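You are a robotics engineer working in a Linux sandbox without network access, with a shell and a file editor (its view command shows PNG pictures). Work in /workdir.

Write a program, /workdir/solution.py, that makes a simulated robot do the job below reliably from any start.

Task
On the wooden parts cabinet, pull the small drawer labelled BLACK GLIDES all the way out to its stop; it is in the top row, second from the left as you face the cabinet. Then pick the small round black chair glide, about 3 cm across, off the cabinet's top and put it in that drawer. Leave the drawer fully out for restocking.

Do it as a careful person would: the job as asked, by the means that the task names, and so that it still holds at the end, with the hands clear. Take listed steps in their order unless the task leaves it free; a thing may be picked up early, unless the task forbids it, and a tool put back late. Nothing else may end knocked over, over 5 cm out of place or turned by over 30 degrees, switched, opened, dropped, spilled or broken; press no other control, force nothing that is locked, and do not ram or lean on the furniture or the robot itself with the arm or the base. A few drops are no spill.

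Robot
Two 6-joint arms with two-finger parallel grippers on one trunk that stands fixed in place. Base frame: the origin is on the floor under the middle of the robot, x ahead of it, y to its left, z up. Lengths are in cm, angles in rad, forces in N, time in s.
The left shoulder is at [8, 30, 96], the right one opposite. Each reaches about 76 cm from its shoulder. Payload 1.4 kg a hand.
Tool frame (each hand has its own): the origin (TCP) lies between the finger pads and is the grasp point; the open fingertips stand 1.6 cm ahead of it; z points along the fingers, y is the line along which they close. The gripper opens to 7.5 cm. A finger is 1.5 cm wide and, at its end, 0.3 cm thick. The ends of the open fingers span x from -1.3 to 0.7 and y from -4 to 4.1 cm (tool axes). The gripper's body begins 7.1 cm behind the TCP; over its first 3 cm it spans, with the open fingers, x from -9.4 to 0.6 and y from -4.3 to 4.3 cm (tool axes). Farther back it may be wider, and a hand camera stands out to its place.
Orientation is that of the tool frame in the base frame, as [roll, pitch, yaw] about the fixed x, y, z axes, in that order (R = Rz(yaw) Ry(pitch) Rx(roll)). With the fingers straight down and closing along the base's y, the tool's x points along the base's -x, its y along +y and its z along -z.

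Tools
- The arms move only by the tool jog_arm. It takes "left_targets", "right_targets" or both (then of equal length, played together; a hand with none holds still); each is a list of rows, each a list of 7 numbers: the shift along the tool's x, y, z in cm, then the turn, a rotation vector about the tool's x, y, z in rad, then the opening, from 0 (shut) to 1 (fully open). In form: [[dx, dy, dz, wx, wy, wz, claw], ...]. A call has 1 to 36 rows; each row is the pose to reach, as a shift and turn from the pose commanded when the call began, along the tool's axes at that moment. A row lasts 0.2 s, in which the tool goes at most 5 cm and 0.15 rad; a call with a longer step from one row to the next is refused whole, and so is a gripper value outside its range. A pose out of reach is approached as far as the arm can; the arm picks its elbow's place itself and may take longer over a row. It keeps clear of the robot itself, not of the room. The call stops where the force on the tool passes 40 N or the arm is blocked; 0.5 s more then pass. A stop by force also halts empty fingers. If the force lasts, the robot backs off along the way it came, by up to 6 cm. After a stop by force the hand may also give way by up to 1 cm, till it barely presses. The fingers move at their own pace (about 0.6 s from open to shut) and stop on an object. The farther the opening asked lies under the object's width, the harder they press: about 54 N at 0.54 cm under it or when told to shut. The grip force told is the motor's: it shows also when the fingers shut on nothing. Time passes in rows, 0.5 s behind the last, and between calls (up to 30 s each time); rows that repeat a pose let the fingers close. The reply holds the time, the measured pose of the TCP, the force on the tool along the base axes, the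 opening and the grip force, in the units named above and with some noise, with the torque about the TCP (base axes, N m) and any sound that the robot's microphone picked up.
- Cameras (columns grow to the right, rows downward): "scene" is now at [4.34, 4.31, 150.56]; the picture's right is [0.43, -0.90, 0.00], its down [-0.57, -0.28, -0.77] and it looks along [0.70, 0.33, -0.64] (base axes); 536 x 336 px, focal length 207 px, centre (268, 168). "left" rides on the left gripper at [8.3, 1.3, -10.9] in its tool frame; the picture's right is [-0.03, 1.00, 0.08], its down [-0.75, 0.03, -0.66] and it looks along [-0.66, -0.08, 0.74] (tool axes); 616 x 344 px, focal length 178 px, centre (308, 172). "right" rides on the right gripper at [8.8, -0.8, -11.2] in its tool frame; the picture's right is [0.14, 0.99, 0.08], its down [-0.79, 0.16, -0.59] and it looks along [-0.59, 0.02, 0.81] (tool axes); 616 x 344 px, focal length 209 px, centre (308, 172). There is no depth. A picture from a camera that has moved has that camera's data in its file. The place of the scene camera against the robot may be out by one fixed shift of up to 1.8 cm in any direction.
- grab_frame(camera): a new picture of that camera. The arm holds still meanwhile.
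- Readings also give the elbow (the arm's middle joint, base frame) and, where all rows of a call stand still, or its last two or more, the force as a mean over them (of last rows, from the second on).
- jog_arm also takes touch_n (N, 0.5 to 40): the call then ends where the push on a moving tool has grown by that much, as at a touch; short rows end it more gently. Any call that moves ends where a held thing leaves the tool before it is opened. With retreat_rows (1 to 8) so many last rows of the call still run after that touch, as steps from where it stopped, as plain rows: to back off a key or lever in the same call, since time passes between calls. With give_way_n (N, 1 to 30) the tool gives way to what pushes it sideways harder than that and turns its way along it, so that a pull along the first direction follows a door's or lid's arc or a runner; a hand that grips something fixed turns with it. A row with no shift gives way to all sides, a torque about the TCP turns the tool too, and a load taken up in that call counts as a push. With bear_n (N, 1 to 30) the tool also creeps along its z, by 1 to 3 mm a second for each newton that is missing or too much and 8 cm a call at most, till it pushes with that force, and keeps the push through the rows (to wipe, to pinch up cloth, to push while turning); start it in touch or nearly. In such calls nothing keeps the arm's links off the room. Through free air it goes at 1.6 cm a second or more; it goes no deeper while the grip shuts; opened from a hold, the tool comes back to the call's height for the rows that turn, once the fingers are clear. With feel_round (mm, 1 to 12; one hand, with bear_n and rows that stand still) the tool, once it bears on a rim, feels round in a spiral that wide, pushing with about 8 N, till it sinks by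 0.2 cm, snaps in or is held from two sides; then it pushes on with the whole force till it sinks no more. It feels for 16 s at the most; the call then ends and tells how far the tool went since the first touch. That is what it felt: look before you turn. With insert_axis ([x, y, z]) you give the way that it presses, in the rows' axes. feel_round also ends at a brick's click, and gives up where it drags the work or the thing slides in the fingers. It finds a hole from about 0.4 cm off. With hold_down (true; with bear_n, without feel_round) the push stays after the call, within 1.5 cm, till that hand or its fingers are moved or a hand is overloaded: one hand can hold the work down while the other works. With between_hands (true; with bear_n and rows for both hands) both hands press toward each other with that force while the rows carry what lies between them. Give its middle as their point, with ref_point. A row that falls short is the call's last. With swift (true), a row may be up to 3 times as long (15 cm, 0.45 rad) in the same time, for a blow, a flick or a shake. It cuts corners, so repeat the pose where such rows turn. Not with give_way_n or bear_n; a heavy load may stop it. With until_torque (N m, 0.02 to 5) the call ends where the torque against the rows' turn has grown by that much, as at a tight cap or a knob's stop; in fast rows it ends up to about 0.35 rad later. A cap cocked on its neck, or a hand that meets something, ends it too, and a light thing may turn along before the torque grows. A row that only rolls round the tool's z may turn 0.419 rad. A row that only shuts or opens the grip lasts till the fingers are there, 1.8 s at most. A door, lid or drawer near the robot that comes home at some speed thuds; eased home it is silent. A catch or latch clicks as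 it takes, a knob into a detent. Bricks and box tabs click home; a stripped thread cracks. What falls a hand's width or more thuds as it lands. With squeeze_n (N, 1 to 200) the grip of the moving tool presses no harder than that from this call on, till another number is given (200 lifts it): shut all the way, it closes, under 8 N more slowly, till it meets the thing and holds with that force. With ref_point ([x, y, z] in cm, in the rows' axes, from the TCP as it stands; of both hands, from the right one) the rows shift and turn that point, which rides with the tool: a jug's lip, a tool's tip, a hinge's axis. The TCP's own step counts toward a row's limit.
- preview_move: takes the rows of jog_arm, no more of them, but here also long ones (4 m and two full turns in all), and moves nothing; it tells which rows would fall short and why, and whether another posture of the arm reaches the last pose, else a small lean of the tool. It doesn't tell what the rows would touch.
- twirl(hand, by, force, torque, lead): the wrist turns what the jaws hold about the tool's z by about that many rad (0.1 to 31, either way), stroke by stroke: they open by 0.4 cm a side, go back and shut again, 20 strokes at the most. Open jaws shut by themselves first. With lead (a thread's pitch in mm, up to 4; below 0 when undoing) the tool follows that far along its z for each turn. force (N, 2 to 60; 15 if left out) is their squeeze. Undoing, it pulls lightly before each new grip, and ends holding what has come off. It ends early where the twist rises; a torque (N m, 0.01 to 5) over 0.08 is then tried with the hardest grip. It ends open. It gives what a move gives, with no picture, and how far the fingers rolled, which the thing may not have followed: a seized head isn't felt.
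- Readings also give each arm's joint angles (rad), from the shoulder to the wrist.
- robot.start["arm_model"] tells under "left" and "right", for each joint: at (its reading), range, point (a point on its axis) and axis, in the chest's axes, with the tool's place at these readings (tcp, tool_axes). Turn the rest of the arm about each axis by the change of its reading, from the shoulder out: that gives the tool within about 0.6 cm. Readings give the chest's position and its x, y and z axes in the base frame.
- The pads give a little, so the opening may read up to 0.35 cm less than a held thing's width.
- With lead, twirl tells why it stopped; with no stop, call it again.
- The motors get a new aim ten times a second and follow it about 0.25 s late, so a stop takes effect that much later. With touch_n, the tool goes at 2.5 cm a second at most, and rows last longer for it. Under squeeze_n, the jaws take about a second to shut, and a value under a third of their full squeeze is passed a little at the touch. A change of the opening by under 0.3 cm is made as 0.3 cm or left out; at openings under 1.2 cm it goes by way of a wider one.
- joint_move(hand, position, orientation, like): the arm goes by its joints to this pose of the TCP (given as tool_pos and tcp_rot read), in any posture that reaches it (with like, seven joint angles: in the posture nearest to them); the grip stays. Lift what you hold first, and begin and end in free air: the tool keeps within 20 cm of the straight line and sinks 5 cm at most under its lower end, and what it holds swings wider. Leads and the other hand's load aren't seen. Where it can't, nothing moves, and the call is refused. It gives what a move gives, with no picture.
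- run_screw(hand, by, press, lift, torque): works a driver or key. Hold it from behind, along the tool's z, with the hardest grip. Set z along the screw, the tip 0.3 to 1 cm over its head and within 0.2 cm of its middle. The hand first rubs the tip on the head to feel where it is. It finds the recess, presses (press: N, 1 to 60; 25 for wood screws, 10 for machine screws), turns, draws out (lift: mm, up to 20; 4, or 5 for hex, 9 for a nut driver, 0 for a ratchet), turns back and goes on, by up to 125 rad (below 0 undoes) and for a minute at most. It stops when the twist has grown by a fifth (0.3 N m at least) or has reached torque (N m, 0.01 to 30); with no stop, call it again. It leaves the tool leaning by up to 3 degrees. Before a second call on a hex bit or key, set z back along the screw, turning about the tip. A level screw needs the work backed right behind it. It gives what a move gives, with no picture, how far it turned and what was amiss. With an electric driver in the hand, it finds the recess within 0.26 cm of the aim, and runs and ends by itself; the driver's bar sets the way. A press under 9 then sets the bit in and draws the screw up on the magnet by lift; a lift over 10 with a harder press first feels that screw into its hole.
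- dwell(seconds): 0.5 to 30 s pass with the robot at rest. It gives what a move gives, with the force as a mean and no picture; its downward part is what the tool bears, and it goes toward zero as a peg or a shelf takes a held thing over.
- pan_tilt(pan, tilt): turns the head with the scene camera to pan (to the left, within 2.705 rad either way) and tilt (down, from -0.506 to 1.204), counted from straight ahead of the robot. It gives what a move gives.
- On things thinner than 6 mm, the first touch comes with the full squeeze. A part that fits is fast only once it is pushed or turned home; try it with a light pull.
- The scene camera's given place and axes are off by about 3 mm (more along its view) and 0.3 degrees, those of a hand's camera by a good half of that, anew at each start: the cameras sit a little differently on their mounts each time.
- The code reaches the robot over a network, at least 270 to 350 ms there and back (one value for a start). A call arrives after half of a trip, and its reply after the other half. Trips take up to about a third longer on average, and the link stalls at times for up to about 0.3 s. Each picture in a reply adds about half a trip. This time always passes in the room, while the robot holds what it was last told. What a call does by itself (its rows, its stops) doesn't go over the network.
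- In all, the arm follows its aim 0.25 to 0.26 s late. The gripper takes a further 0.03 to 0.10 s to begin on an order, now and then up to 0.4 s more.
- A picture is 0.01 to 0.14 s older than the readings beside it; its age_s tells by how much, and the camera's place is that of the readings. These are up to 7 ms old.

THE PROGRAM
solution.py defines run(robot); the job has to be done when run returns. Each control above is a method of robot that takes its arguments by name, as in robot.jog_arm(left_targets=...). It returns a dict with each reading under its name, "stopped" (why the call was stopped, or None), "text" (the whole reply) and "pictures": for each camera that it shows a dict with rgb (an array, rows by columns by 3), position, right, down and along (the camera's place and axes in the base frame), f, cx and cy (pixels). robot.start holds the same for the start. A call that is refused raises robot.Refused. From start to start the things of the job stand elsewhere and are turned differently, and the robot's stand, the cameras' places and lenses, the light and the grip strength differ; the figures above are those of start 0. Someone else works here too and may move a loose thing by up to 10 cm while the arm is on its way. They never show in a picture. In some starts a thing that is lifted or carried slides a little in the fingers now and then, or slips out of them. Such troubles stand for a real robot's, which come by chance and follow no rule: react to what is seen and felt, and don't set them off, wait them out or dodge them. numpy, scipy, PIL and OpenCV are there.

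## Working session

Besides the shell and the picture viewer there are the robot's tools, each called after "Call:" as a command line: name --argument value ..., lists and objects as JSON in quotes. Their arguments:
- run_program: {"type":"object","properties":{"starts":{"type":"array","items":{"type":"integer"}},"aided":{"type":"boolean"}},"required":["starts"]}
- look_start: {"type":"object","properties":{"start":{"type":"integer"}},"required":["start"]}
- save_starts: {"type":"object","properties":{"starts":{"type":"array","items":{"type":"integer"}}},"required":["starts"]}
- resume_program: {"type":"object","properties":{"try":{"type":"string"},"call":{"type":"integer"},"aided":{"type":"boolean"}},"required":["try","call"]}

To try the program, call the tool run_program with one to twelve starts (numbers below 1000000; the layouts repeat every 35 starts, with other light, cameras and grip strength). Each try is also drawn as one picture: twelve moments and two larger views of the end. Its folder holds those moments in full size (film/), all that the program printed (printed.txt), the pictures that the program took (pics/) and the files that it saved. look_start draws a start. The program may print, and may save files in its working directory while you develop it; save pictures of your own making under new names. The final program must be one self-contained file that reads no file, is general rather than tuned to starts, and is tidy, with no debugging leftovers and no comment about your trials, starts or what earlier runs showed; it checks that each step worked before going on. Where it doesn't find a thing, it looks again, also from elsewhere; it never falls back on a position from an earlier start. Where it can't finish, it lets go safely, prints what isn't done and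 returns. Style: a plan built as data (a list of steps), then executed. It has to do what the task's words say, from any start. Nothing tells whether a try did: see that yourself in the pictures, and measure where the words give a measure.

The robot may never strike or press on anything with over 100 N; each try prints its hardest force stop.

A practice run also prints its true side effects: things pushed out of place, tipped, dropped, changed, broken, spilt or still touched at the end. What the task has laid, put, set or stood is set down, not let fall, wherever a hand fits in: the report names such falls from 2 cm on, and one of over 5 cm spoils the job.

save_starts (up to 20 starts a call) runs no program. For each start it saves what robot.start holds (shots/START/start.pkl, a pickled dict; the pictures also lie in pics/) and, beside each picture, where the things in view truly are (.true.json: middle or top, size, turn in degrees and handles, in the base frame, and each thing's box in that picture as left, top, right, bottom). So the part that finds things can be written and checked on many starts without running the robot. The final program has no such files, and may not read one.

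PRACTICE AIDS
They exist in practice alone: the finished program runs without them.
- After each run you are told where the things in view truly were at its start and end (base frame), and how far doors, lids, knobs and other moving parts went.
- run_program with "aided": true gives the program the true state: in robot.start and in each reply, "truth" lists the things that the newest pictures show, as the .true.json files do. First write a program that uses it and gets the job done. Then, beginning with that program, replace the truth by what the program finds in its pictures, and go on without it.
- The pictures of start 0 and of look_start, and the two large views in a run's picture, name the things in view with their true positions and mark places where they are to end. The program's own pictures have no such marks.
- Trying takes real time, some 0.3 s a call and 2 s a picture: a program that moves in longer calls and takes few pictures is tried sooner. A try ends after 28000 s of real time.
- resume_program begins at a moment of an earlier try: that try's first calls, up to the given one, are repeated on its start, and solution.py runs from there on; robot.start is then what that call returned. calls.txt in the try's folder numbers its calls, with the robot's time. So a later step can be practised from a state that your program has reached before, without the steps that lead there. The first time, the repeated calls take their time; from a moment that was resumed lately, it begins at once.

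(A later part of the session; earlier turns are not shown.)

Call:
run_program --starts '[2122,2117,2106,1074]'

```text
start 2122: the program ran to its end; ended at 300 s after 111 calls; force stops 0; side effects: none; picture: runs/040_start2122/film.png
truly, at the start (base frame, cm): black glides drawer middle [60.3, -2.8, 86.9], slid to 3.16 (shut 0.0, open 16.4); felt glide middle [59.2, 1.8, 95.9], turned 115.0 degrees; beige glides drawer middle [56.5, -44.7, 86.9], slid to 2.62 (shut 0.0, open 16.4); grey glides drawer middle [60.6, -31.0, 86.9], slid to 0.0 (shut 0.0, open 16.4); beech plugs sixteen drawer middle [60.6, -31.0, 78.4], slid to 0.0 (shut 0.0, open 16.4); white glides drawer middle [64.9, 10.7, 86.9], slid to 0.0 (shut 0.0, open 16.4); beech plugs ten drawer middle [64.9, 10.7, 78.4], slid to 0.0 (shut 0.0, open 16.4); beech keys forty drawer middle [59.1, -45.0, 78.4], slid to 0.0 (shut 0.0, open 16.4); brown glides drawer middle [62.0, -17.1, 86.9], slid to 0.0 (shut 0.0, open 16.4); battery charger middle [57.6, -50.5, 98.2], turned -96.0 degrees; beech knobs twenty-five drawer middle [60.6, -31.0, 69.9], slid to 0.0 (shut 0.0, open 16.4); beech plugs fourteen drawer middle [62.0, -17.1, 78.4], slid to 0.0 (shut 0.0, open 16.4); beech keys sixty drawer middle [64.9, 10.7, 69.9], slid to 0.0 (shut 0.0, open 16.4); size ten oak plug middle [54.2, -32.8, 60.3], turned -95.0 degrees; beech knobs thirty drawer middle [59.1, -45.0, 69.9], slid to 0.0 (shut 0.0, open 16.4); size ten oak plug middle [54.6, -28.0, 60.3], turned -95.0 degrees
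truly, at the end (base frame, cm): black glides drawer middle [47.2, -1.5, 86.9], slid to 16.4 (shut 0.0, open 16.4); felt glide middle [43.8, -1.0, 85.8], turned 151.0 degrees; cab a top [48.2, -1.6, 84.9], turned -96.0 degrees; beige glides drawer middle [56.5, -44.7, 86.9], slid to 2.62 (shut 0.0, open 16.4); battery charger middle [57.6, -50.5, 98.2], turned -96.0 degrees
truly, parts that move: black glides drawer slides from 0 (shut) to 164 (open) mm: 31.6 at the start, 31.6 to 164 on the way, 164 at the end; beige glides drawer slides from 0 (shut) to 164 (open) mm: 26.2 at the start, 26.2 to 26.2 on the way, 26.2 at the end; grey glides drawer slides from 0 (shut) to 164 (open) mm: 0 at the start, 0 to 0 on the way, 0 at the end; beech plugs sixteen drawer slides from 0 (shut) to 164 (open) mm: 0 at the start, 0 to 0 on the way, 0 at the end; white glides drawer slides from 0 (shut) to 164 (open) mm: 0 at the start, 0 to 0 on the way, 0 at the end; beech plugs ten drawer slides from 0 (shut) to 164 (open) mm: 0 at the start, 0 to 0 on the way, 0 at the end; beech keys forty drawer slides from 0 (shut) to 164 (open) mm: 0 at the start, 0 to 0 on the way, 0 at the end; brown glides drawer slides from 0 (shut) to 164 (open) mm: 0 at the start, 0 to 0 on the way, 0 at the end
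Done: the glide lies in the drawer, and the drawer is fully out.

start 2117: the program ran to its end; ended at 238 s after 88 calls; force stops 0; side effects: none; picture: runs/040_start2117/film.png
truly, at the start (base frame, cm): black glides drawer middle [57.6, 1.2, 87.0], slid to 0.0 (shut 0.0, open 16.4); felt glide middle [56.3, 17.5, 95.9], turned 89.0 degrees; speaker battery middle [55.7, -30.3, 100.1], turned -87.0 degrees; grey glides drawer middle [59.0, -26.7, 87.0], slid to 0.0 (shut 0.0, open 16.4); speaker battery middle [55.0, -17.3, 100.1], turned -84.0 degrees; beech keys forty drawer middle [56.8, -40.9, 78.5], slid to 2.92 (shut 0.0, open 16.4); beech plugs sixteen drawer middle [59.0, -26.7, 78.5], slid to 0.0 (shut 0.0, open 16.4); white glides drawer middle [56.8, 15.2, 87.0], slid to 0.0 (shut 0.0, open 16.4); beige glides drawer middle [59.7, -40.7, 87.0], slid to 0.0 (shut 0.0, open 16.4); beech plugs ten drawer middle [56.8, 15.2, 78.5], slid to 0.0 (shut 0.0, open 16.4); brown glides drawer middle [58.3, -12.7, 87.0], slid to 0.0 (shut 0.0, open 16.4); beech knobs twenty-five drawer middle [59.0, -26.7, 70.0], slid to 0.0 (shut 0.0, open 16.4); beech plugs fourteen drawer middle [58.3, -12.7, 78.5], slid to 0.0 (shut 0.0, open 16.4); battery charger middle [59.5, -46.7, 98.1], turned -87.0 degrees; beech keys sixty drawer middle [56.8, 15.2, 70.0], slid to 0.0 (shut 0.0, open 16.4); beech knobs thirty drawer middle [59.7, -40.7, 70.0], slid to 0.0 (shut 0.0, open 16.4)
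truly, at the end (base frame, cm): black glides drawer middle [41.2, 0.4, 87.0], slid to 16.4 (shut 0.0, open 16.4); felt glide middle [37.5, 0.2, 85.8], turned 26.0 degrees; cab a top [42.2, 0.4, 85.0], turned -87.0 degrees; speaker battery middle [55.7, -30.3, 100.1], turned -87.0 degrees; speaker battery middle [55.0, -17.3, 100.1], turned -84.0 degrees; grey glides drawer middle [59.0, -26.7, 87.0], slid to 0.0 (shut 0.0, open 16.4); speaker battery middle [54.4, -4.3, 100.1], turned -81.0 degrees; forty millimetre beech tenon key middle [53.0, -38.5, 76.9], turned 0.0 degrees
truly, parts that move: black glides drawer slides from 0 (shut) to 164 (open) mm: 0 at the start, 0 to 164 on the way, 164 at the end; grey glides drawer slides from 0 (shut) to 164 (open) mm: 0 at the start, 0 to 0 on the way, 0 at the end; beech keys forty drawer slides from 0 (shut) to 164 (open) mm: 29.2 at the start, 29.2 to 29.2 on the way, 29.2 at the end; beech plugs sixteen drawer slides from 0 (shut) to 164 (open) mm: 0 at the start, 0 to 0 on the way, 0 at the end; white glides drawer slides from 0 (shut) to 164 (open) mm: 0 at the start, 0 to 0 on the way, 0 at the end; beige glides drawer slides from 0 (shut) to 164 (open) mm: 0 at the start, 0 to 0 on the way, 0 at the end; beech plugs ten drawer slides from 0 (shut) to 164 (open) mm: 0 at the start, 0 to 0 on the way, 0 at the end; brown glides drawer slides from 0 (shut) to 164 (open) mm: 0 at the start, 0 to 0 on the way, 0 at the end
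Done: the glide lies in the drawer, and the drawer is fully out.

start 2106: the program ran to its end; ended at 310 s after 104 calls; force stops 0; side effects: none; picture: runs/040_start2106/film.png
truly, at the start (base frame, cm): black glides drawer middle [59.0, 0.4, 88.0], slid to 3.0 (shut 0.0, open 16.4); felt glide middle [54.6, 8.8, 97.0], turned 96.0 degrees; speaker battery middle [49.1, -26.0, 101.2], turned -94.0 degrees; beige glides drawer middle [59.0, -41.7, 88.0], slid to 0.0 (shut 0.0, open 16.4); beech keys forty drawer middle [59.0, -41.7, 79.5], slid to 0.0 (shut 0.0, open 16.4); battery charger middle [57.9, -47.5, 99.2], turned -94.0 degrees; beech knobs thirty drawer middle [56.1, -41.5, 71.0], slid to 2.92 (shut 0.0, open 16.4); grey glides drawer middle [60.0, -27.7, 88.0], slid to 0.0 (shut 0.0, open 16.4); white glides drawer middle [59.9, 14.4, 88.0], slid to 3.1 (shut 0.0, open 16.4); thirty millimetre beech knob middle [57.1, -41.6, 70.5], turned -99.0 degrees; beech plugs sixteen drawer middle [60.0, -27.7, 79.5], slid to 0.0 (shut 0.0, open 16.4); beech plugs eight drawer middle [58.0, -55.7, 88.0], slid to 0.0 (shut 0.0, open 16.4); speaker battery middle [50.0, -13.0, 101.2], turned -91.0 degrees; battery charger power switch middle [57.5, -53.6, 101.3], turned to 0.0 degrees (shut 0.0, open 90.0); beech keys fifty drawer middle [58.0, -55.7, 79.5], slid to 0.0 (shut 0.0, open 16.4); sixty millimetre beech tenon key middle [54.9, 11.6, 69.5], turned 144.0 degrees
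truly, at the end (base frame, cm): black glides drawer middle [45.6, 1.3, 88.0], slid to 16.4 (shut 0.0, open 16.4); felt glide middle [42.5, 1.8, 86.9], turned 35.0 degrees; cab a top [46.6, 1.3, 86.0], turned -94.0 degrees; speaker battery middle [49.1, -26.0, 101.2], turned -94.0 degrees; speaker battery middle [50.0, -13.0, 101.2], turned -91.0 degrees; battery charger middle [57.9, -47.5, 99.2], turned -94.0 degrees
truly, parts that move: black glides drawer slides from 0 (shut) to 164 (open) mm: 30 at the start, 29.9 to 164 on the way, 164 at the end; beige glides drawer slides from 0 (shut) to 164 (open) mm: 0 at the start, 0 to 0 on the way, 0 at the end; beech keys forty drawer slides from 0 (shut) to 164 (open) mm: 0 at the start, 0 to 0 on the way, 0 at the end; beech knobs thirty drawer slides from 0 (shut) to 164 (open) mm: 29.2 at the start, 29.2 to 29.2 on the way, 29.2 at the end; grey glides drawer slides from 0 (shut) to 164 (open) mm: 0 at the start, 0 to 0 on the way, 0 at the end; white glides drawer slides from 0 (shut) to 164 (open) mm: 31 at the start, 31 to 31 on the way, 31 at the end; beech plugs sixteen drawer slides from 0 (shut) to 164 (open) mm: 0 at the start, 0 to 0 on the way, 0 at the end; beech plugs eight drawer slides from 0 (shut) to 164 (open) mm: 0 at the start, 0 to 0 on the way, 0 at the end
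Done: the glide lies in the drawer, and the drawer is fully out.

start 1074: the program ran to its end; ended at 390 s after 123 calls; force stops 0; side effects: none; picture: runs/040_start1074/film.png
truly, at the start (base frame, cm): black glides drawer middle [51.7, 35.7, 87.2], slid to 0.0 (shut 0.0, open 16.4); felt glide middle [52.6, 55.4, 96.1], turned -2.0 degrees; white glides drawer middle [42.7, 46.5, 87.2], slid to 0.0 (shut 0.0, open 16.4); beech plugs ten drawer middle [42.7, 46.5, 78.7], slid to 0.0 (shut 0.0, open 16.4); speaker battery middle [58.2, 38.0, 100.3], turned -31.0 degrees; beech keys sixty drawer middle [42.7, 46.5, 70.2], slid to 0.0 (shut 0.0, open 16.4); beech plugs twelve drawer middle [51.7, 35.7, 78.7], slid to 0.0 (shut 0.0, open 16.4); beech keys seventy drawer middle [51.7, 35.7, 70.2], slid to 0.0 (shut 0.0, open 16.4); brown glides drawer middle [60.6, 24.9, 87.2], slid to 0.0 (shut 0.0, open 16.4)
truly, at the end (base frame, cm): black glides drawer middle [39.0, 25.2, 87.2], slid to 16.39 (shut 0.0, open 16.4); felt glide middle [36.3, 23.1, 86.0], turned -45.0 degrees; cab a top [39.8, 25.9, 85.2], turned -50.0 degrees; white glides drawer middle [42.7, 46.5, 87.2], slid to 0.0 (shut 0.0, open 16.4); beech plugs ten drawer middle [42.7, 46.5, 78.7], slid to 0.0 (shut 0.0, open 16.4); speaker battery middle [58.2, 38.0, 100.3], turned -31.0 degrees; beech plugs twelve drawer middle [51.7, 35.7, 78.7], slid to 0.0 (shut 0.0, open 16.4); beech keys sixty drawer middle [42.7, 46.5, 70.2], slid to 0.0 (shut 0.0, open 16.4)
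truly, parts that move: black glides drawer slides from 0 (shut) to 164 (open) mm: 0 at the start, 0 to 164 on the way, 163.9 at the end; white glides drawer slides from 0 (shut) to 164 (open) mm: 0 at the start, 0 to 0 on the way, 0 at the end; beech plugs ten drawer slides from 0 (shut) to 164 (open) mm: 0 at the start, 0 to 0 on the way, 0 at the end; beech keys sixty drawer slides from 0 (shut) to 164 (open) mm: 0 at the start, 0 to 0 on the way, 0 at the end; beech plugs twelve drawer slides from 0 (shut) to 164 (open) mm: 0 at the start, 0 to 0 on the way, 0 at the end; beech keys seventy drawer slides from 0 (shut) to 164 (open) mm: 0 at the start, 0 to 0 on the way, 0 at the end; brown glides drawer slides from 0 (shut) to 164 (open) mm: 0 at the start, 0 to 0 on the way, 0 at the end; workshop light switch turns from 0 (shut) to 60 (open) degrees: 60 at the start, 60 to 60 on the way, 60 at the end
Done: the glide lies in the drawer, and the drawer is fully out.
```

```bash
cd /workdir/dev; cat p[1-9]_*.py > ../solution.py; python3 -m py_compile ../solution.py && echo ok; awk 'length>120' ../solution.py | wc -l; cp ../solution.py bak/final_c.py; sed -n 1,420p ../solution.py
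```

```text
ok
0
"""Pulls the BLACK GLIDES drawer out to its stop and sets the black glide from the cabinet's top down in it.

The cameras find the cabinet by fitting a model of its edges to their pictures. The same fit tells where each
hand truly is and how far the drawers are out. Grips and ways are then searched on the model, clear of the
batteries that stand on the top. PLAN, at the end, lists the steps and their checks. Lengths are in cm.
"""
import copy
from collections import namedtuple

import cv2
import numpy as np
from scipy import ndimage, optimize
from scipy.spatial.transform import Rotation

X, Y, Z = np.eye(3)
RNG = np.random.default_rng(0)


class Failed(Exception):
    """A step could not be done."""


# ---------------------------------------------------------------- geometry

def unit(v):
    v = np.asarray(v, float)
    return v / np.maximum(np.linalg.norm(v, axis=-1, keepdims=True), 1e-12)


def pose(R=np.eye(3), p=(0, 0, 0)):
    R, p = np.asarray(R, float), np.asarray(p, float)
    T = np.zeros(np.broadcast_shapes(R.shape[:-2], p.shape[:-1]) + (4, 4))
    T[..., :3, :3], T[..., :3, 3], T[..., 3, 3] = R, p, 1
    return T


def shift(*p):
    return pose(p=p[0] if len(p) == 1 else p)


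def inv(T):
    return np.linalg.inv(T)


def apply(T, points):
    """Points (n, 3) or one point through a pose or a stack of poses."""
    points = np.asarray(points, float)
    if points.ndim == 1:
        return T[..., :3, :3] @ points + T[..., :3, 3]
    return points @ np.swapaxes(T[..., :3, :3], -1, -2) + T[..., None, :3, 3]


def turn(axis, angle):
    """Rotation matrices about one axis."""
    K = np.cross(np.eye(3), unit(axis))
    angle = np.asarray(angle, float)[..., None, None]
    return np.eye(3) + np.sin(angle) * K + (1 - np.cos(angle)) * (K @ K)


def rotvec(T):
    return Rotation.from_matrix(T[..., :3, :3]).as_rotvec()


def twist(v):
    """The pose of a shift and a rotation vector."""
    return pose(Rotation.from_rotvec(v[..., 3:]).as_matrix(), v[..., :3])


def angle_about(axis, a, b):
    """The turn about an axis that brings direction a to b."""
    along = (a @ axis) * (b @ axis)
    return np.arctan2(np.cross(a, b) @ axis, (a * b).sum(-1) - along)


def yaw_of(T):
    return np.arctan2(T[..., 1, 0], T[..., 0, 0])


def wrap(a):
    return (a + np.pi) % (2 * np.pi) - np.pi


def grid(*axes):
    """All combinations of the values, one array an axis."""
    return [m.ravel() for m in np.meshgrid(*axes, indexing="ij")]


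# ---------------------------------------------------------------- the arm's model

JOINTS = [0, 1, 3, 4, 5, 6]
FULL_OPEN = 7.5
PAD = np.array([-0.4, 0.0, 0.6])
TRUNK = [((-7, 16.8), (-42.5, 42.5), (79, 87)), ((-8, 8), (-8, 8), (0, 79)),
         ((-3.5, 3.5), (-3.5, 3.5), (87, 138)), ((-12, 12), (-12, 12), (138, 170))]


def beads(a, b, n):
    """Spheres (x, y, z, radius) strung from a to b."""
    return np.linspace(np.asarray(a, float), np.asarray(b, float), n)


def finger_spheres():
    """The rim of one finger, its pad at y = 0: a straight front and a back that widens like a ramp."""
    rim = np.array([[0.4, -6.4], [0.4, 1.35], [-0.8, 1.35], [-5.4, -2.8], [-7.4, -4.0], [-9.2, -4.6], [-9.2, -6.4]])
    run = np.r_[0, np.cumsum(np.linalg.norm(np.diff(rim, axis=0), axis=1))]
    at = np.r_[np.linspace(0, run[1], 8), np.linspace(run[2], run[5], 11), run[6]]
    x, z = np.interp(at, run, rim[:, 0]), np.interp(at, run, rim[:, 1])
    thick = np.interp(z, [-4.5, 1.35], [2.0, 0.1])
    return np.vstack([np.c_[x, y, z, np.full(len(x), 0.25)] for y in (np.full(len(x), 0.2), thick)])


FINGER = finger_spheres()


class ArmModel:
    """Kinematics of one arm, and its shape as spheres."""

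    def __init__(self, data, chest, camera):
        self.at = np.array(data["at"])[JOINTS]
        self.low, self.high = np.array(data["range"])[JOINTS].T
        self.point = apply(chest, np.array(data["point"])[JOINTS])
        self.axis = unit(np.array(data["axis"])[JOINTS] @ chest[:3, :3].T)
        axes = Rotation.from_matrix(np.array(data["tool_axes"]).T).as_matrix()
        self.tool = chest @ pose(axes, data["tcp"])
        p, a = self.point, self.axis
        self.wrist = p[4] + a[4] * ((p[5] - p[4]) @ a[4])
        self.low[2] = self.at[2] - angle_about(a[1], p[2] - p[1], p[3] - p[2]) + 0.15
        self.camera = camera

    def links(self, q):
        T, out = np.eye(4), []
        for k in range(6):
            R = turn(self.axis[k], np.asarray(q)[..., k] - self.at[k])
            T = T @ pose(R, self.point[k] - R @ self.point[k])
            out.append(T)
        return out

    def forward(self, q):
        return self.links(q)[5] @ self.tool

    def inverse(self, T):
        """Joint angles for tool poses, with the elbow up. Out of reach, the elbow comes out straight."""
        p, a = self.point, self.axis
        D = T @ inv(self.tool)
        wrist = apply(D, self.wrist)
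        d0 = angle_about(a[0], np.cross(a[1], Z), wrist - p[0])
        back = turn(a[0], -d0)
        R = back @ D[..., :3, :3]
        wrist = (back @ (wrist - p[0])[..., None])[..., 0] + p[0]
        roll_axis = R @ a[5]
        sense = np.sign(np.cross(a[4], a[5]) @ a[1])
        d4 = sense * (np.arcsin(np.clip(roll_axis @ a[1], -1, 1)) - np.arcsin(a[5] @ a[1]))
        pitch = angle_about(a[1], turn(a[4], d4) @ a[5], roll_axis)
        flange = turn(a[1], pitch) @ turn(a[4], d4)
        d5 = angle_about(a[5], a[4], np.swapaxes(flange, -1, -2) @ R @ a[4])
        reach = wrist - turn(a[1], pitch) @ (self.wrist - p[3]) - p[1]
        upper, fore = p[2] - p[1], p[3] - p[2]
        lu, lf = np.linalg.norm(upper), np.linalg.norm(fore)
        bend = ((reach ** 2).sum(-1) - lu ** 2 - lf ** 2) / (2 * lu * lf)
        d2 = np.arccos(np.clip(bend, -1, 1)) - angle_about(a[1], upper, fore)
        d1 = angle_about(a[1], upper + turn(a[1], d2) @ fore, reach)
        middle = (self.low + self.high) / 2
        return middle + wrap(self.at + np.stack([d0, d1, d2, pitch - d1 - d2, d4, d5], -1) - middle)

    def hand_parts(self, opening):
        """The hand in the tool frame: two fingers, their rails, the motor and the camera."""
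        eye = apply(self.camera, -1.1 * Z) * [1, 0, 1]
        finger = FINGER + [0, opening / 2, 0, 0]
        rails = [beads([x, -3.1, -7.8, 1.2], [x, 3.1, -7.8, 1.2], 5) for x in (-0.4, -3.0, -5.8, -8.4)]
        return [finger, finger * [1, -1, 1, 1], np.vstack(rails),
                beads([-4.9, 0, -10.5, 3.4], [-4.4, 0, -17, 3.4], 4),
                np.vstack([beads([-0.5, 0, -11.8, 0.9], np.r_[eye, 0.9], 7), np.r_[eye, 1.7]])]

    def spheres(self, q, opening):
        """Middles and radii of the spheres of hand and arm at these joint angles."""
        p, links = self.point, self.links(q)
        crook = p[2] + 6.0 * turn(self.axis[1], -1.33) @ unit(p[3] - p[2])
        motor = p[4] + 0.25 * (p[4] - self.wrist)
        parts = [(links[5] @ self.tool, np.vstack(self.hand_parts(opening))),
                 (links[3], beads(np.r_[p[3], 4.4], np.r_[motor, 4.0], 3)),
                 (links[2], beads(np.r_[crook, 4.4], np.r_[p[3], 3.6], 7)),
                 (links[1], beads(np.r_[p[2], 5.6], np.r_[(p[2] + 2 * p[1]) / 3, 4.2], 5))]
        return (np.concatenate([apply(T, s[:, :3]) for T, s in parts], -2),
                np.concatenate([s[:, 3] for _, s in parts]))

    def slack(self, q):
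        """How far these readings are from what the robot refuses.

        That is a hand at the trunk or at the arm's own root, or a wrist behind the first joint's axis.
        """
        p, links, hand = self.point, self.links(q), np.vstack(self.hand_parts(FULL_OPEN))[::-3]
        places, upper = apply(inv(links[1]) @ links[5] @ self.tool, hand[:, :3]) - p[1], p[2] - p[1]
        nearest = np.clip(places @ upper / (upper @ upper), 0, 1)[..., None] * upper
        gaps = np.min([np.linalg.norm(places, axis=-1) - 5.3, np.linalg.norm(places - nearest, axis=-1) - 3.0,
                       add_trunk(Boxes()).distance(apply(links[5] @ self.tool, hand[:, :3])) + 0.5], 0)
        ahead = (apply(inv(links[0]) @ links[5], self.wrist) - p[0]) @ np.cross(self.axis[1], Z)
        return np.minimum((gaps - hand[:, 3]).min(-1), ahead - 2)


# ---------------------------------------------------------------- the cabinet's model
# Cabinet frame: x to the right as one faces it, y into it, z up. The origin lies on
# the top, over the knob of the wanted drawer when that is shut.

TOP_X, TOP_Y, TOP_Z = (-24.0, 66.0), (-3.15, 26.85), (-2.35, 0.0)
BODY_X, BODY_Y, HEIGHT = (-22.8, 64.8), (2.8, 26.85), 95.3
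PITCH = np.array([14.0, 0.0, -8.5])
DRAWERS = [(column, row) for row in range(6) for column in range(-1, 5)]
WANTED = DRAWERS.index((0, 0))
FRONT_X, FRONT_Y, FRONT_Z = (-6.75, 6.75), (2.0, 2.8), (-10.6, -3.1)
LABEL_X, LABEL_Z = (-5.52, 5.52), (-6.72, -4.86)
INNER_X, FLOOR_Z, RIM_Z = (-6.15, 6.15), -10.07, -3.5
KNOB = np.array([0.0, 0.0, -8.27])
KNOB_BOX = (-1.1, 1.1), (-0.7, 0.9), (-1.1, 1.1)
TRAVEL, AJAR = 16.4, 3.3
WALL_Y = 28.0
LEEWAY = 0.6
BATTERY_FOOT, BATTERY_BODY, BATTERY_HEIGHT, HANDLE_INSET = np.array([9.8, 6.4]), 8.2, 10.1, 1.6
GLIDE_RADIUS, GLIDE_HEIGHT = 1.36, 1.6
WOOD, PAPER, OTHER = range(3)


class Boxes:
    """A set of boxes, to cast rays at and to keep clear of."""

    def __init__(self):
        self.poses, self.halves, self.stuff, self.drawer, self.outlined = [], [], [], [], []

    def add(self, xs, ys, zs, frame=np.eye(4), stuff=WOOD, drawer=-1, outlined=False):
        span = np.array([xs, ys, zs], float)
        self.poses.append(frame @ shift(span.mean(1)))
        self.halves.append(np.abs(span[:, 1] - span[:, 0]) / 2)
        self.stuff.append(stuff)
        self.drawer.append(drawer)
        self.outlined.append(outlined)
        return self

    def distance(self, points):
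        """Signed distance of points from the nearest box."""
        flat = points.reshape(-1, 3).T.astype(np.float32)
        nearest = np.full(flat.shape[1], np.inf, np.float32)
        for T, half in zip(np.float32(self.poses), np.float32(self.halves)):
            d = np.abs(T[:3, :3].T @ (flat - T[:3, 3:])) - half[:, None]
            nearest = np.minimum(nearest, np.sqrt((np.maximum(d, 0) ** 2).sum(0)) + np.minimum(d.max(0), 0))
        return nearest.reshape(points.shape[:-1])

    def cast(self, origin, rays):
        """For each ray: how far it goes, what it meets, and a number for the face that it meets."""
        depth, stuff, face = np.full(len(rays), np.inf), np.full(len(rays), OTHER), np.full(len(rays), -1)
        for k, (T, half) in enumerate(zip(self.poses, self.halves)):
            start, d = np.atleast_2d(origin - T[:3, 3]) @ T[:3, :3], T[:3, :3].T @ rays.T + 1e-12
            a, b = (-half - start).T / d, (half - start).T / d
            entries = np.minimum(a, b)
            enter = entries.max(0)
            hit = (enter <= np.maximum(a, b).min(0)) & (enter > 0) & (enter < depth)
            depth[hit], stuff[hit], face[hit] = enter[hit], self.stuff[k], 3 * k + entries[:, hit].argmax(0)
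        return depth, stuff, face

    def in_sight(self, origin, points):
        """Whether no box stands between the origin and each point."""
        origins, rays = np.broadcast_arrays(origin, points - origin)
        return self.cast(origins.reshape(-1, 3), rays.reshape(-1, 3))[0].reshape(rays.shape[:-1]) > 0.98

    def edges(self, spacing=0.4):
        """Points on the edges of the outlined boxes, their directions, edge numbers and drawers."""
        parts = []
        for k in np.flatnonzero(self.outlined):
            T, half = self.poses[k], self.halves[k]
            for axis in np.flatnonzero(half > 0.5):
                along = np.eye(3)[axis]
                n = int(2 * half[axis] / spacing) + 1
                steps = np.outer(np.linspace(0.4 - half[axis], half[axis] - 0.4, n), along)
                for corner in np.unique(CORNERS * half * (1 - along), axis=0):
                    parts.append((apply(T, corner + steps), np.tile(T[:3, axis], (n, 1)),
                                  np.full(n, len(parts)), np.full(n, self.drawer[k])))
        return [np.concatenate(column) for column in zip(*parts)]


CORNERS = np.array(grid([-1, 1], [-1, 1], [-1, 1])).T


class Clutter:
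    """Where on the top batteries may stand: a map that pictures whittle down."""

    CELL, CORNER = 0.25, np.array([TOP_X[0], TOP_Y[0]]) - 10

    def __init__(self):
        x, y = np.meshgrid(np.arange(self.CORNER[0], TOP_X[1] + 10, self.CELL),
                           np.arange(self.CORNER[1], TOP_Y[1] + 10, self.CELL))
        self.cells = np.stack([x, y, 0 * x], -1)
        self.keep((x > TOP_X[0]) & (x < TOP_X[1]) & (y > TOP_Y[0] - 2) & (y < TOP_Y[1]))

    def keep(self, taken):
        self.taken = taken
        outside, inside = (cv2.distanceTransform(np.uint8(m), cv2.DIST_L2, 5) for m in (~taken, taken))
        self.apart = self.CELL * (outside - inside)

    def carve(self, view, eye, solid):
        """Frees the cells over which the picture shows something else than a battery."""
        pixels = view.project(eye, self.cells[self.taken][:, None] + np.outer(np.linspace(0.4, BATTERY_BODY, 5), Z))
        row, column, shown = view.index(pixels)
        taken = self.taken.copy()
        taken[self.taken] = ~(shown & ~solid[row, column]).any(1)
        self.keep(ndimage.binary_opening(ndimage.binary_fill_holes(taken), iterations=2))

    def batteries(self, near):
        """The frames of the batteries that stand out singly, x along their length, the nearest first."""
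        frames = []
        for outline in cv2.findContours(np.uint8(self.taken), cv2.RETR_EXTERNAL, cv2.CHAIN_APPROX_SIMPLE)[0]:
            middle, sides, angle = cv2.minAreaRect(np.float32(self.CORNER + self.CELL * outline))
            if np.abs(sorted(sides, reverse=True) - BATTERY_FOOT).max() < 2:
                frames.append(pose(turn(Z, np.radians(angle + 90 * (sides[1] > sides[0]))), (*middle, 0)))
        return sorted(frames, key=lambda frame: np.linalg.norm(frame[:3, 3] - near))

    def marked(self, battery, taken):
        """A copy of the map with a battery put on it or taken off."""
        under = (np.abs(apply(inv(battery), self.cells))[..., :2] < BATTERY_FOOT / 2 + 1.3).all(-1)
        other = copy.copy(self)
        other.keep(np.where(under, taken, self.taken))
        return other

    def distance(self, points):
        on_map = np.clip(points[..., :2], self.CORNER, self.cells[-1, -1, :2])
        aside = sample(self.apart, (on_map - self.CORNER) / self.CELL) + np.abs(points[..., :2] - on_map).max(-1)

        def from_prism(aside, height):
            over = np.maximum(points[..., 2] - height, -points[..., 2])
            return np.hypot(np.maximum(aside, 0), np.maximum(over, 0)) + np.minimum(np.maximum(aside, over), 0)

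        return np.minimum(from_prism(aside, BATTERY_BODY), from_prism(aside + HANDLE_INSET, BATTERY_HEIGHT))

    def gap(self, eyes, places):
        """By how much the lines of sight to glides at these places pass the batteries."""
        return self.distance(np.linspace(eyes[..., :3, 3], places + GLIDE_HEIGHT / 2 * Z, 32)).min(0)

    def gap_behind(self, eyes, place):
        """By how much the lines of sight over a glide miss the batteries behind it, which are as black as it is."""
        crown = place + GLIDE_HEIGHT * Z
        return self.distance(np.linspace(crown, crown + 0.8 * (crown - eyes[..., :3, 3]), 32)).min(0)


class Cabinet:
    """What is known of the cabinet: its frame in the base frame, how far its drawers are out, what stands on it."""

    def __init__(self, frame):
        self.frame = frame
        self.out = np.zeros(len(DRAWERS))
        self.seen = np.zeros(len(DRAWERS), bool)
        self.clutter = Clutter()

    def drawer_frame(self, k):
        column, row = DRAWERS[k]
        return shift(PITCH * [column, 0, row] - self.out[k] * Y)

    def looks(self):
        """The boxes that a camera sees."""
        boxes = Boxes().add(TOP_X, TOP_Y, TOP_Z, outlined=True)
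        boxes.add(BODY_X, BODY_Y, (-HEIGHT, TOP_Z[0]), outlined=True)
        for k in range(len(DRAWERS)):
            frame = self.drawer_frame(k)
            boxes.add(LABEL_X, (FRONT_Y[0] - 0.01,) * 2, LABEL_Z, frame, PAPER, k, True)
            boxes.add(*KNOB_BOX, frame @ shift(KNOB))
            if k == WANTED:
                add_tray(boxes, self.out[k])
            else:
                boxes.add(FRONT_X, (FRONT_Y[0], 20), FRONT_Z, frame)
        return boxes

    def solids(self, out):
        """The boxes to keep clear of, with the wanted drawer that far out.

        The faces that things lie on are lowered a little, since the fingertips go down to them.
        """
        boxes = Boxes().add(TOP_X, TOP_Y, (TOP_Z[0], -LEEWAY)).add(BODY_X, BODY_Y, (-HEIGHT, TOP_Z[0]))
        add_tray(boxes, out, FLOOR_Z - LEEWAY)
        for k, (column, row) in enumerate(DRAWERS):
            if k != WANTED and abs(column) <= 1 and row <= 1:
                frame = shift(PITCH * [column, 0, row] - (self.out[k] if self.seen[k] else AJAR) * Y)
                boxes.add(FRONT_X, (FRONT_Y[0], 20), FRONT_Z, frame).add(*KNOB_BOX, frame @ shift(KNOB))
        knobs = (KNOB_BOX[1][0] - AJAR, BODY_Y[1])
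        boxes.add(BODY_X, knobs, (-HEIGHT, FRONT_Z[1] + 2 * PITCH[2]))
        boxes.add((2 * PITCH[0] + FRONT_X[0], BODY_X[1]), knobs, (-HEIGHT, FRONT_Z[1]))
        boxes.add((-300, 300), (WALL_Y, WALL_Y + 60), (-HEIGHT, 150))
        boxes.add((-40, TOP_X[0] - 3), (TOP_Y[1], WALL_Y + 5), (-HEIGHT, 150))
        boxes.add((5, 90), (WALL_Y - 5, WALL_Y + 5), (20, 150))
        return add_trunk(boxes, inv(self.frame))


def add_trunk(boxes, base=np.eye(4)):
    for part in TRUNK:
        boxes.add(*part, base)
    return boxes


def add_tray(boxes, out, floor=FLOOR_Z):
    """The wanted drawer, as a front, a floor and two sides."""
    frame, length = shift(-out * Y), (FRONT_Y[1], FRONT_Y[1] + 20)
    boxes.add(FRONT_X, FRONT_Y, FRONT_Z, frame, drawer=WANTED, outlined=out > 8)
    boxes.add(INNER_X, length, (floor - 0.4, floor), frame)
    for side in (-1, 1):
        boxes.add(side * (INNER_X[1] + np.array([0, 0.4])), length, (FLOOR_Z - 0.4, RIM_Z), frame, outlined=out > 8)


# ---------------------------------------------------------------- seeing

BINS = 16
BALL = unit(np.array(grid([-1, 0, 1], [-1, 0, 1], [-1, 0, 1])).T)


def camera_pose(picture):
    axes = Rotation.from_matrix(np.array([picture[k] for k in ("right", "down", "along")]).T)
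    return pose(axes.as_matrix(), picture["position"])


def sample(image, pixels):
    """Values of an image between its pixels."""
    return ndimage.map_coordinates(image, [pixels[..., 1], pixels[..., 0]], order=1, mode="nearest")


class View:
    """One picture. Its tint (red over blue) tells wood from labels, wall, floor and dark things."""
```

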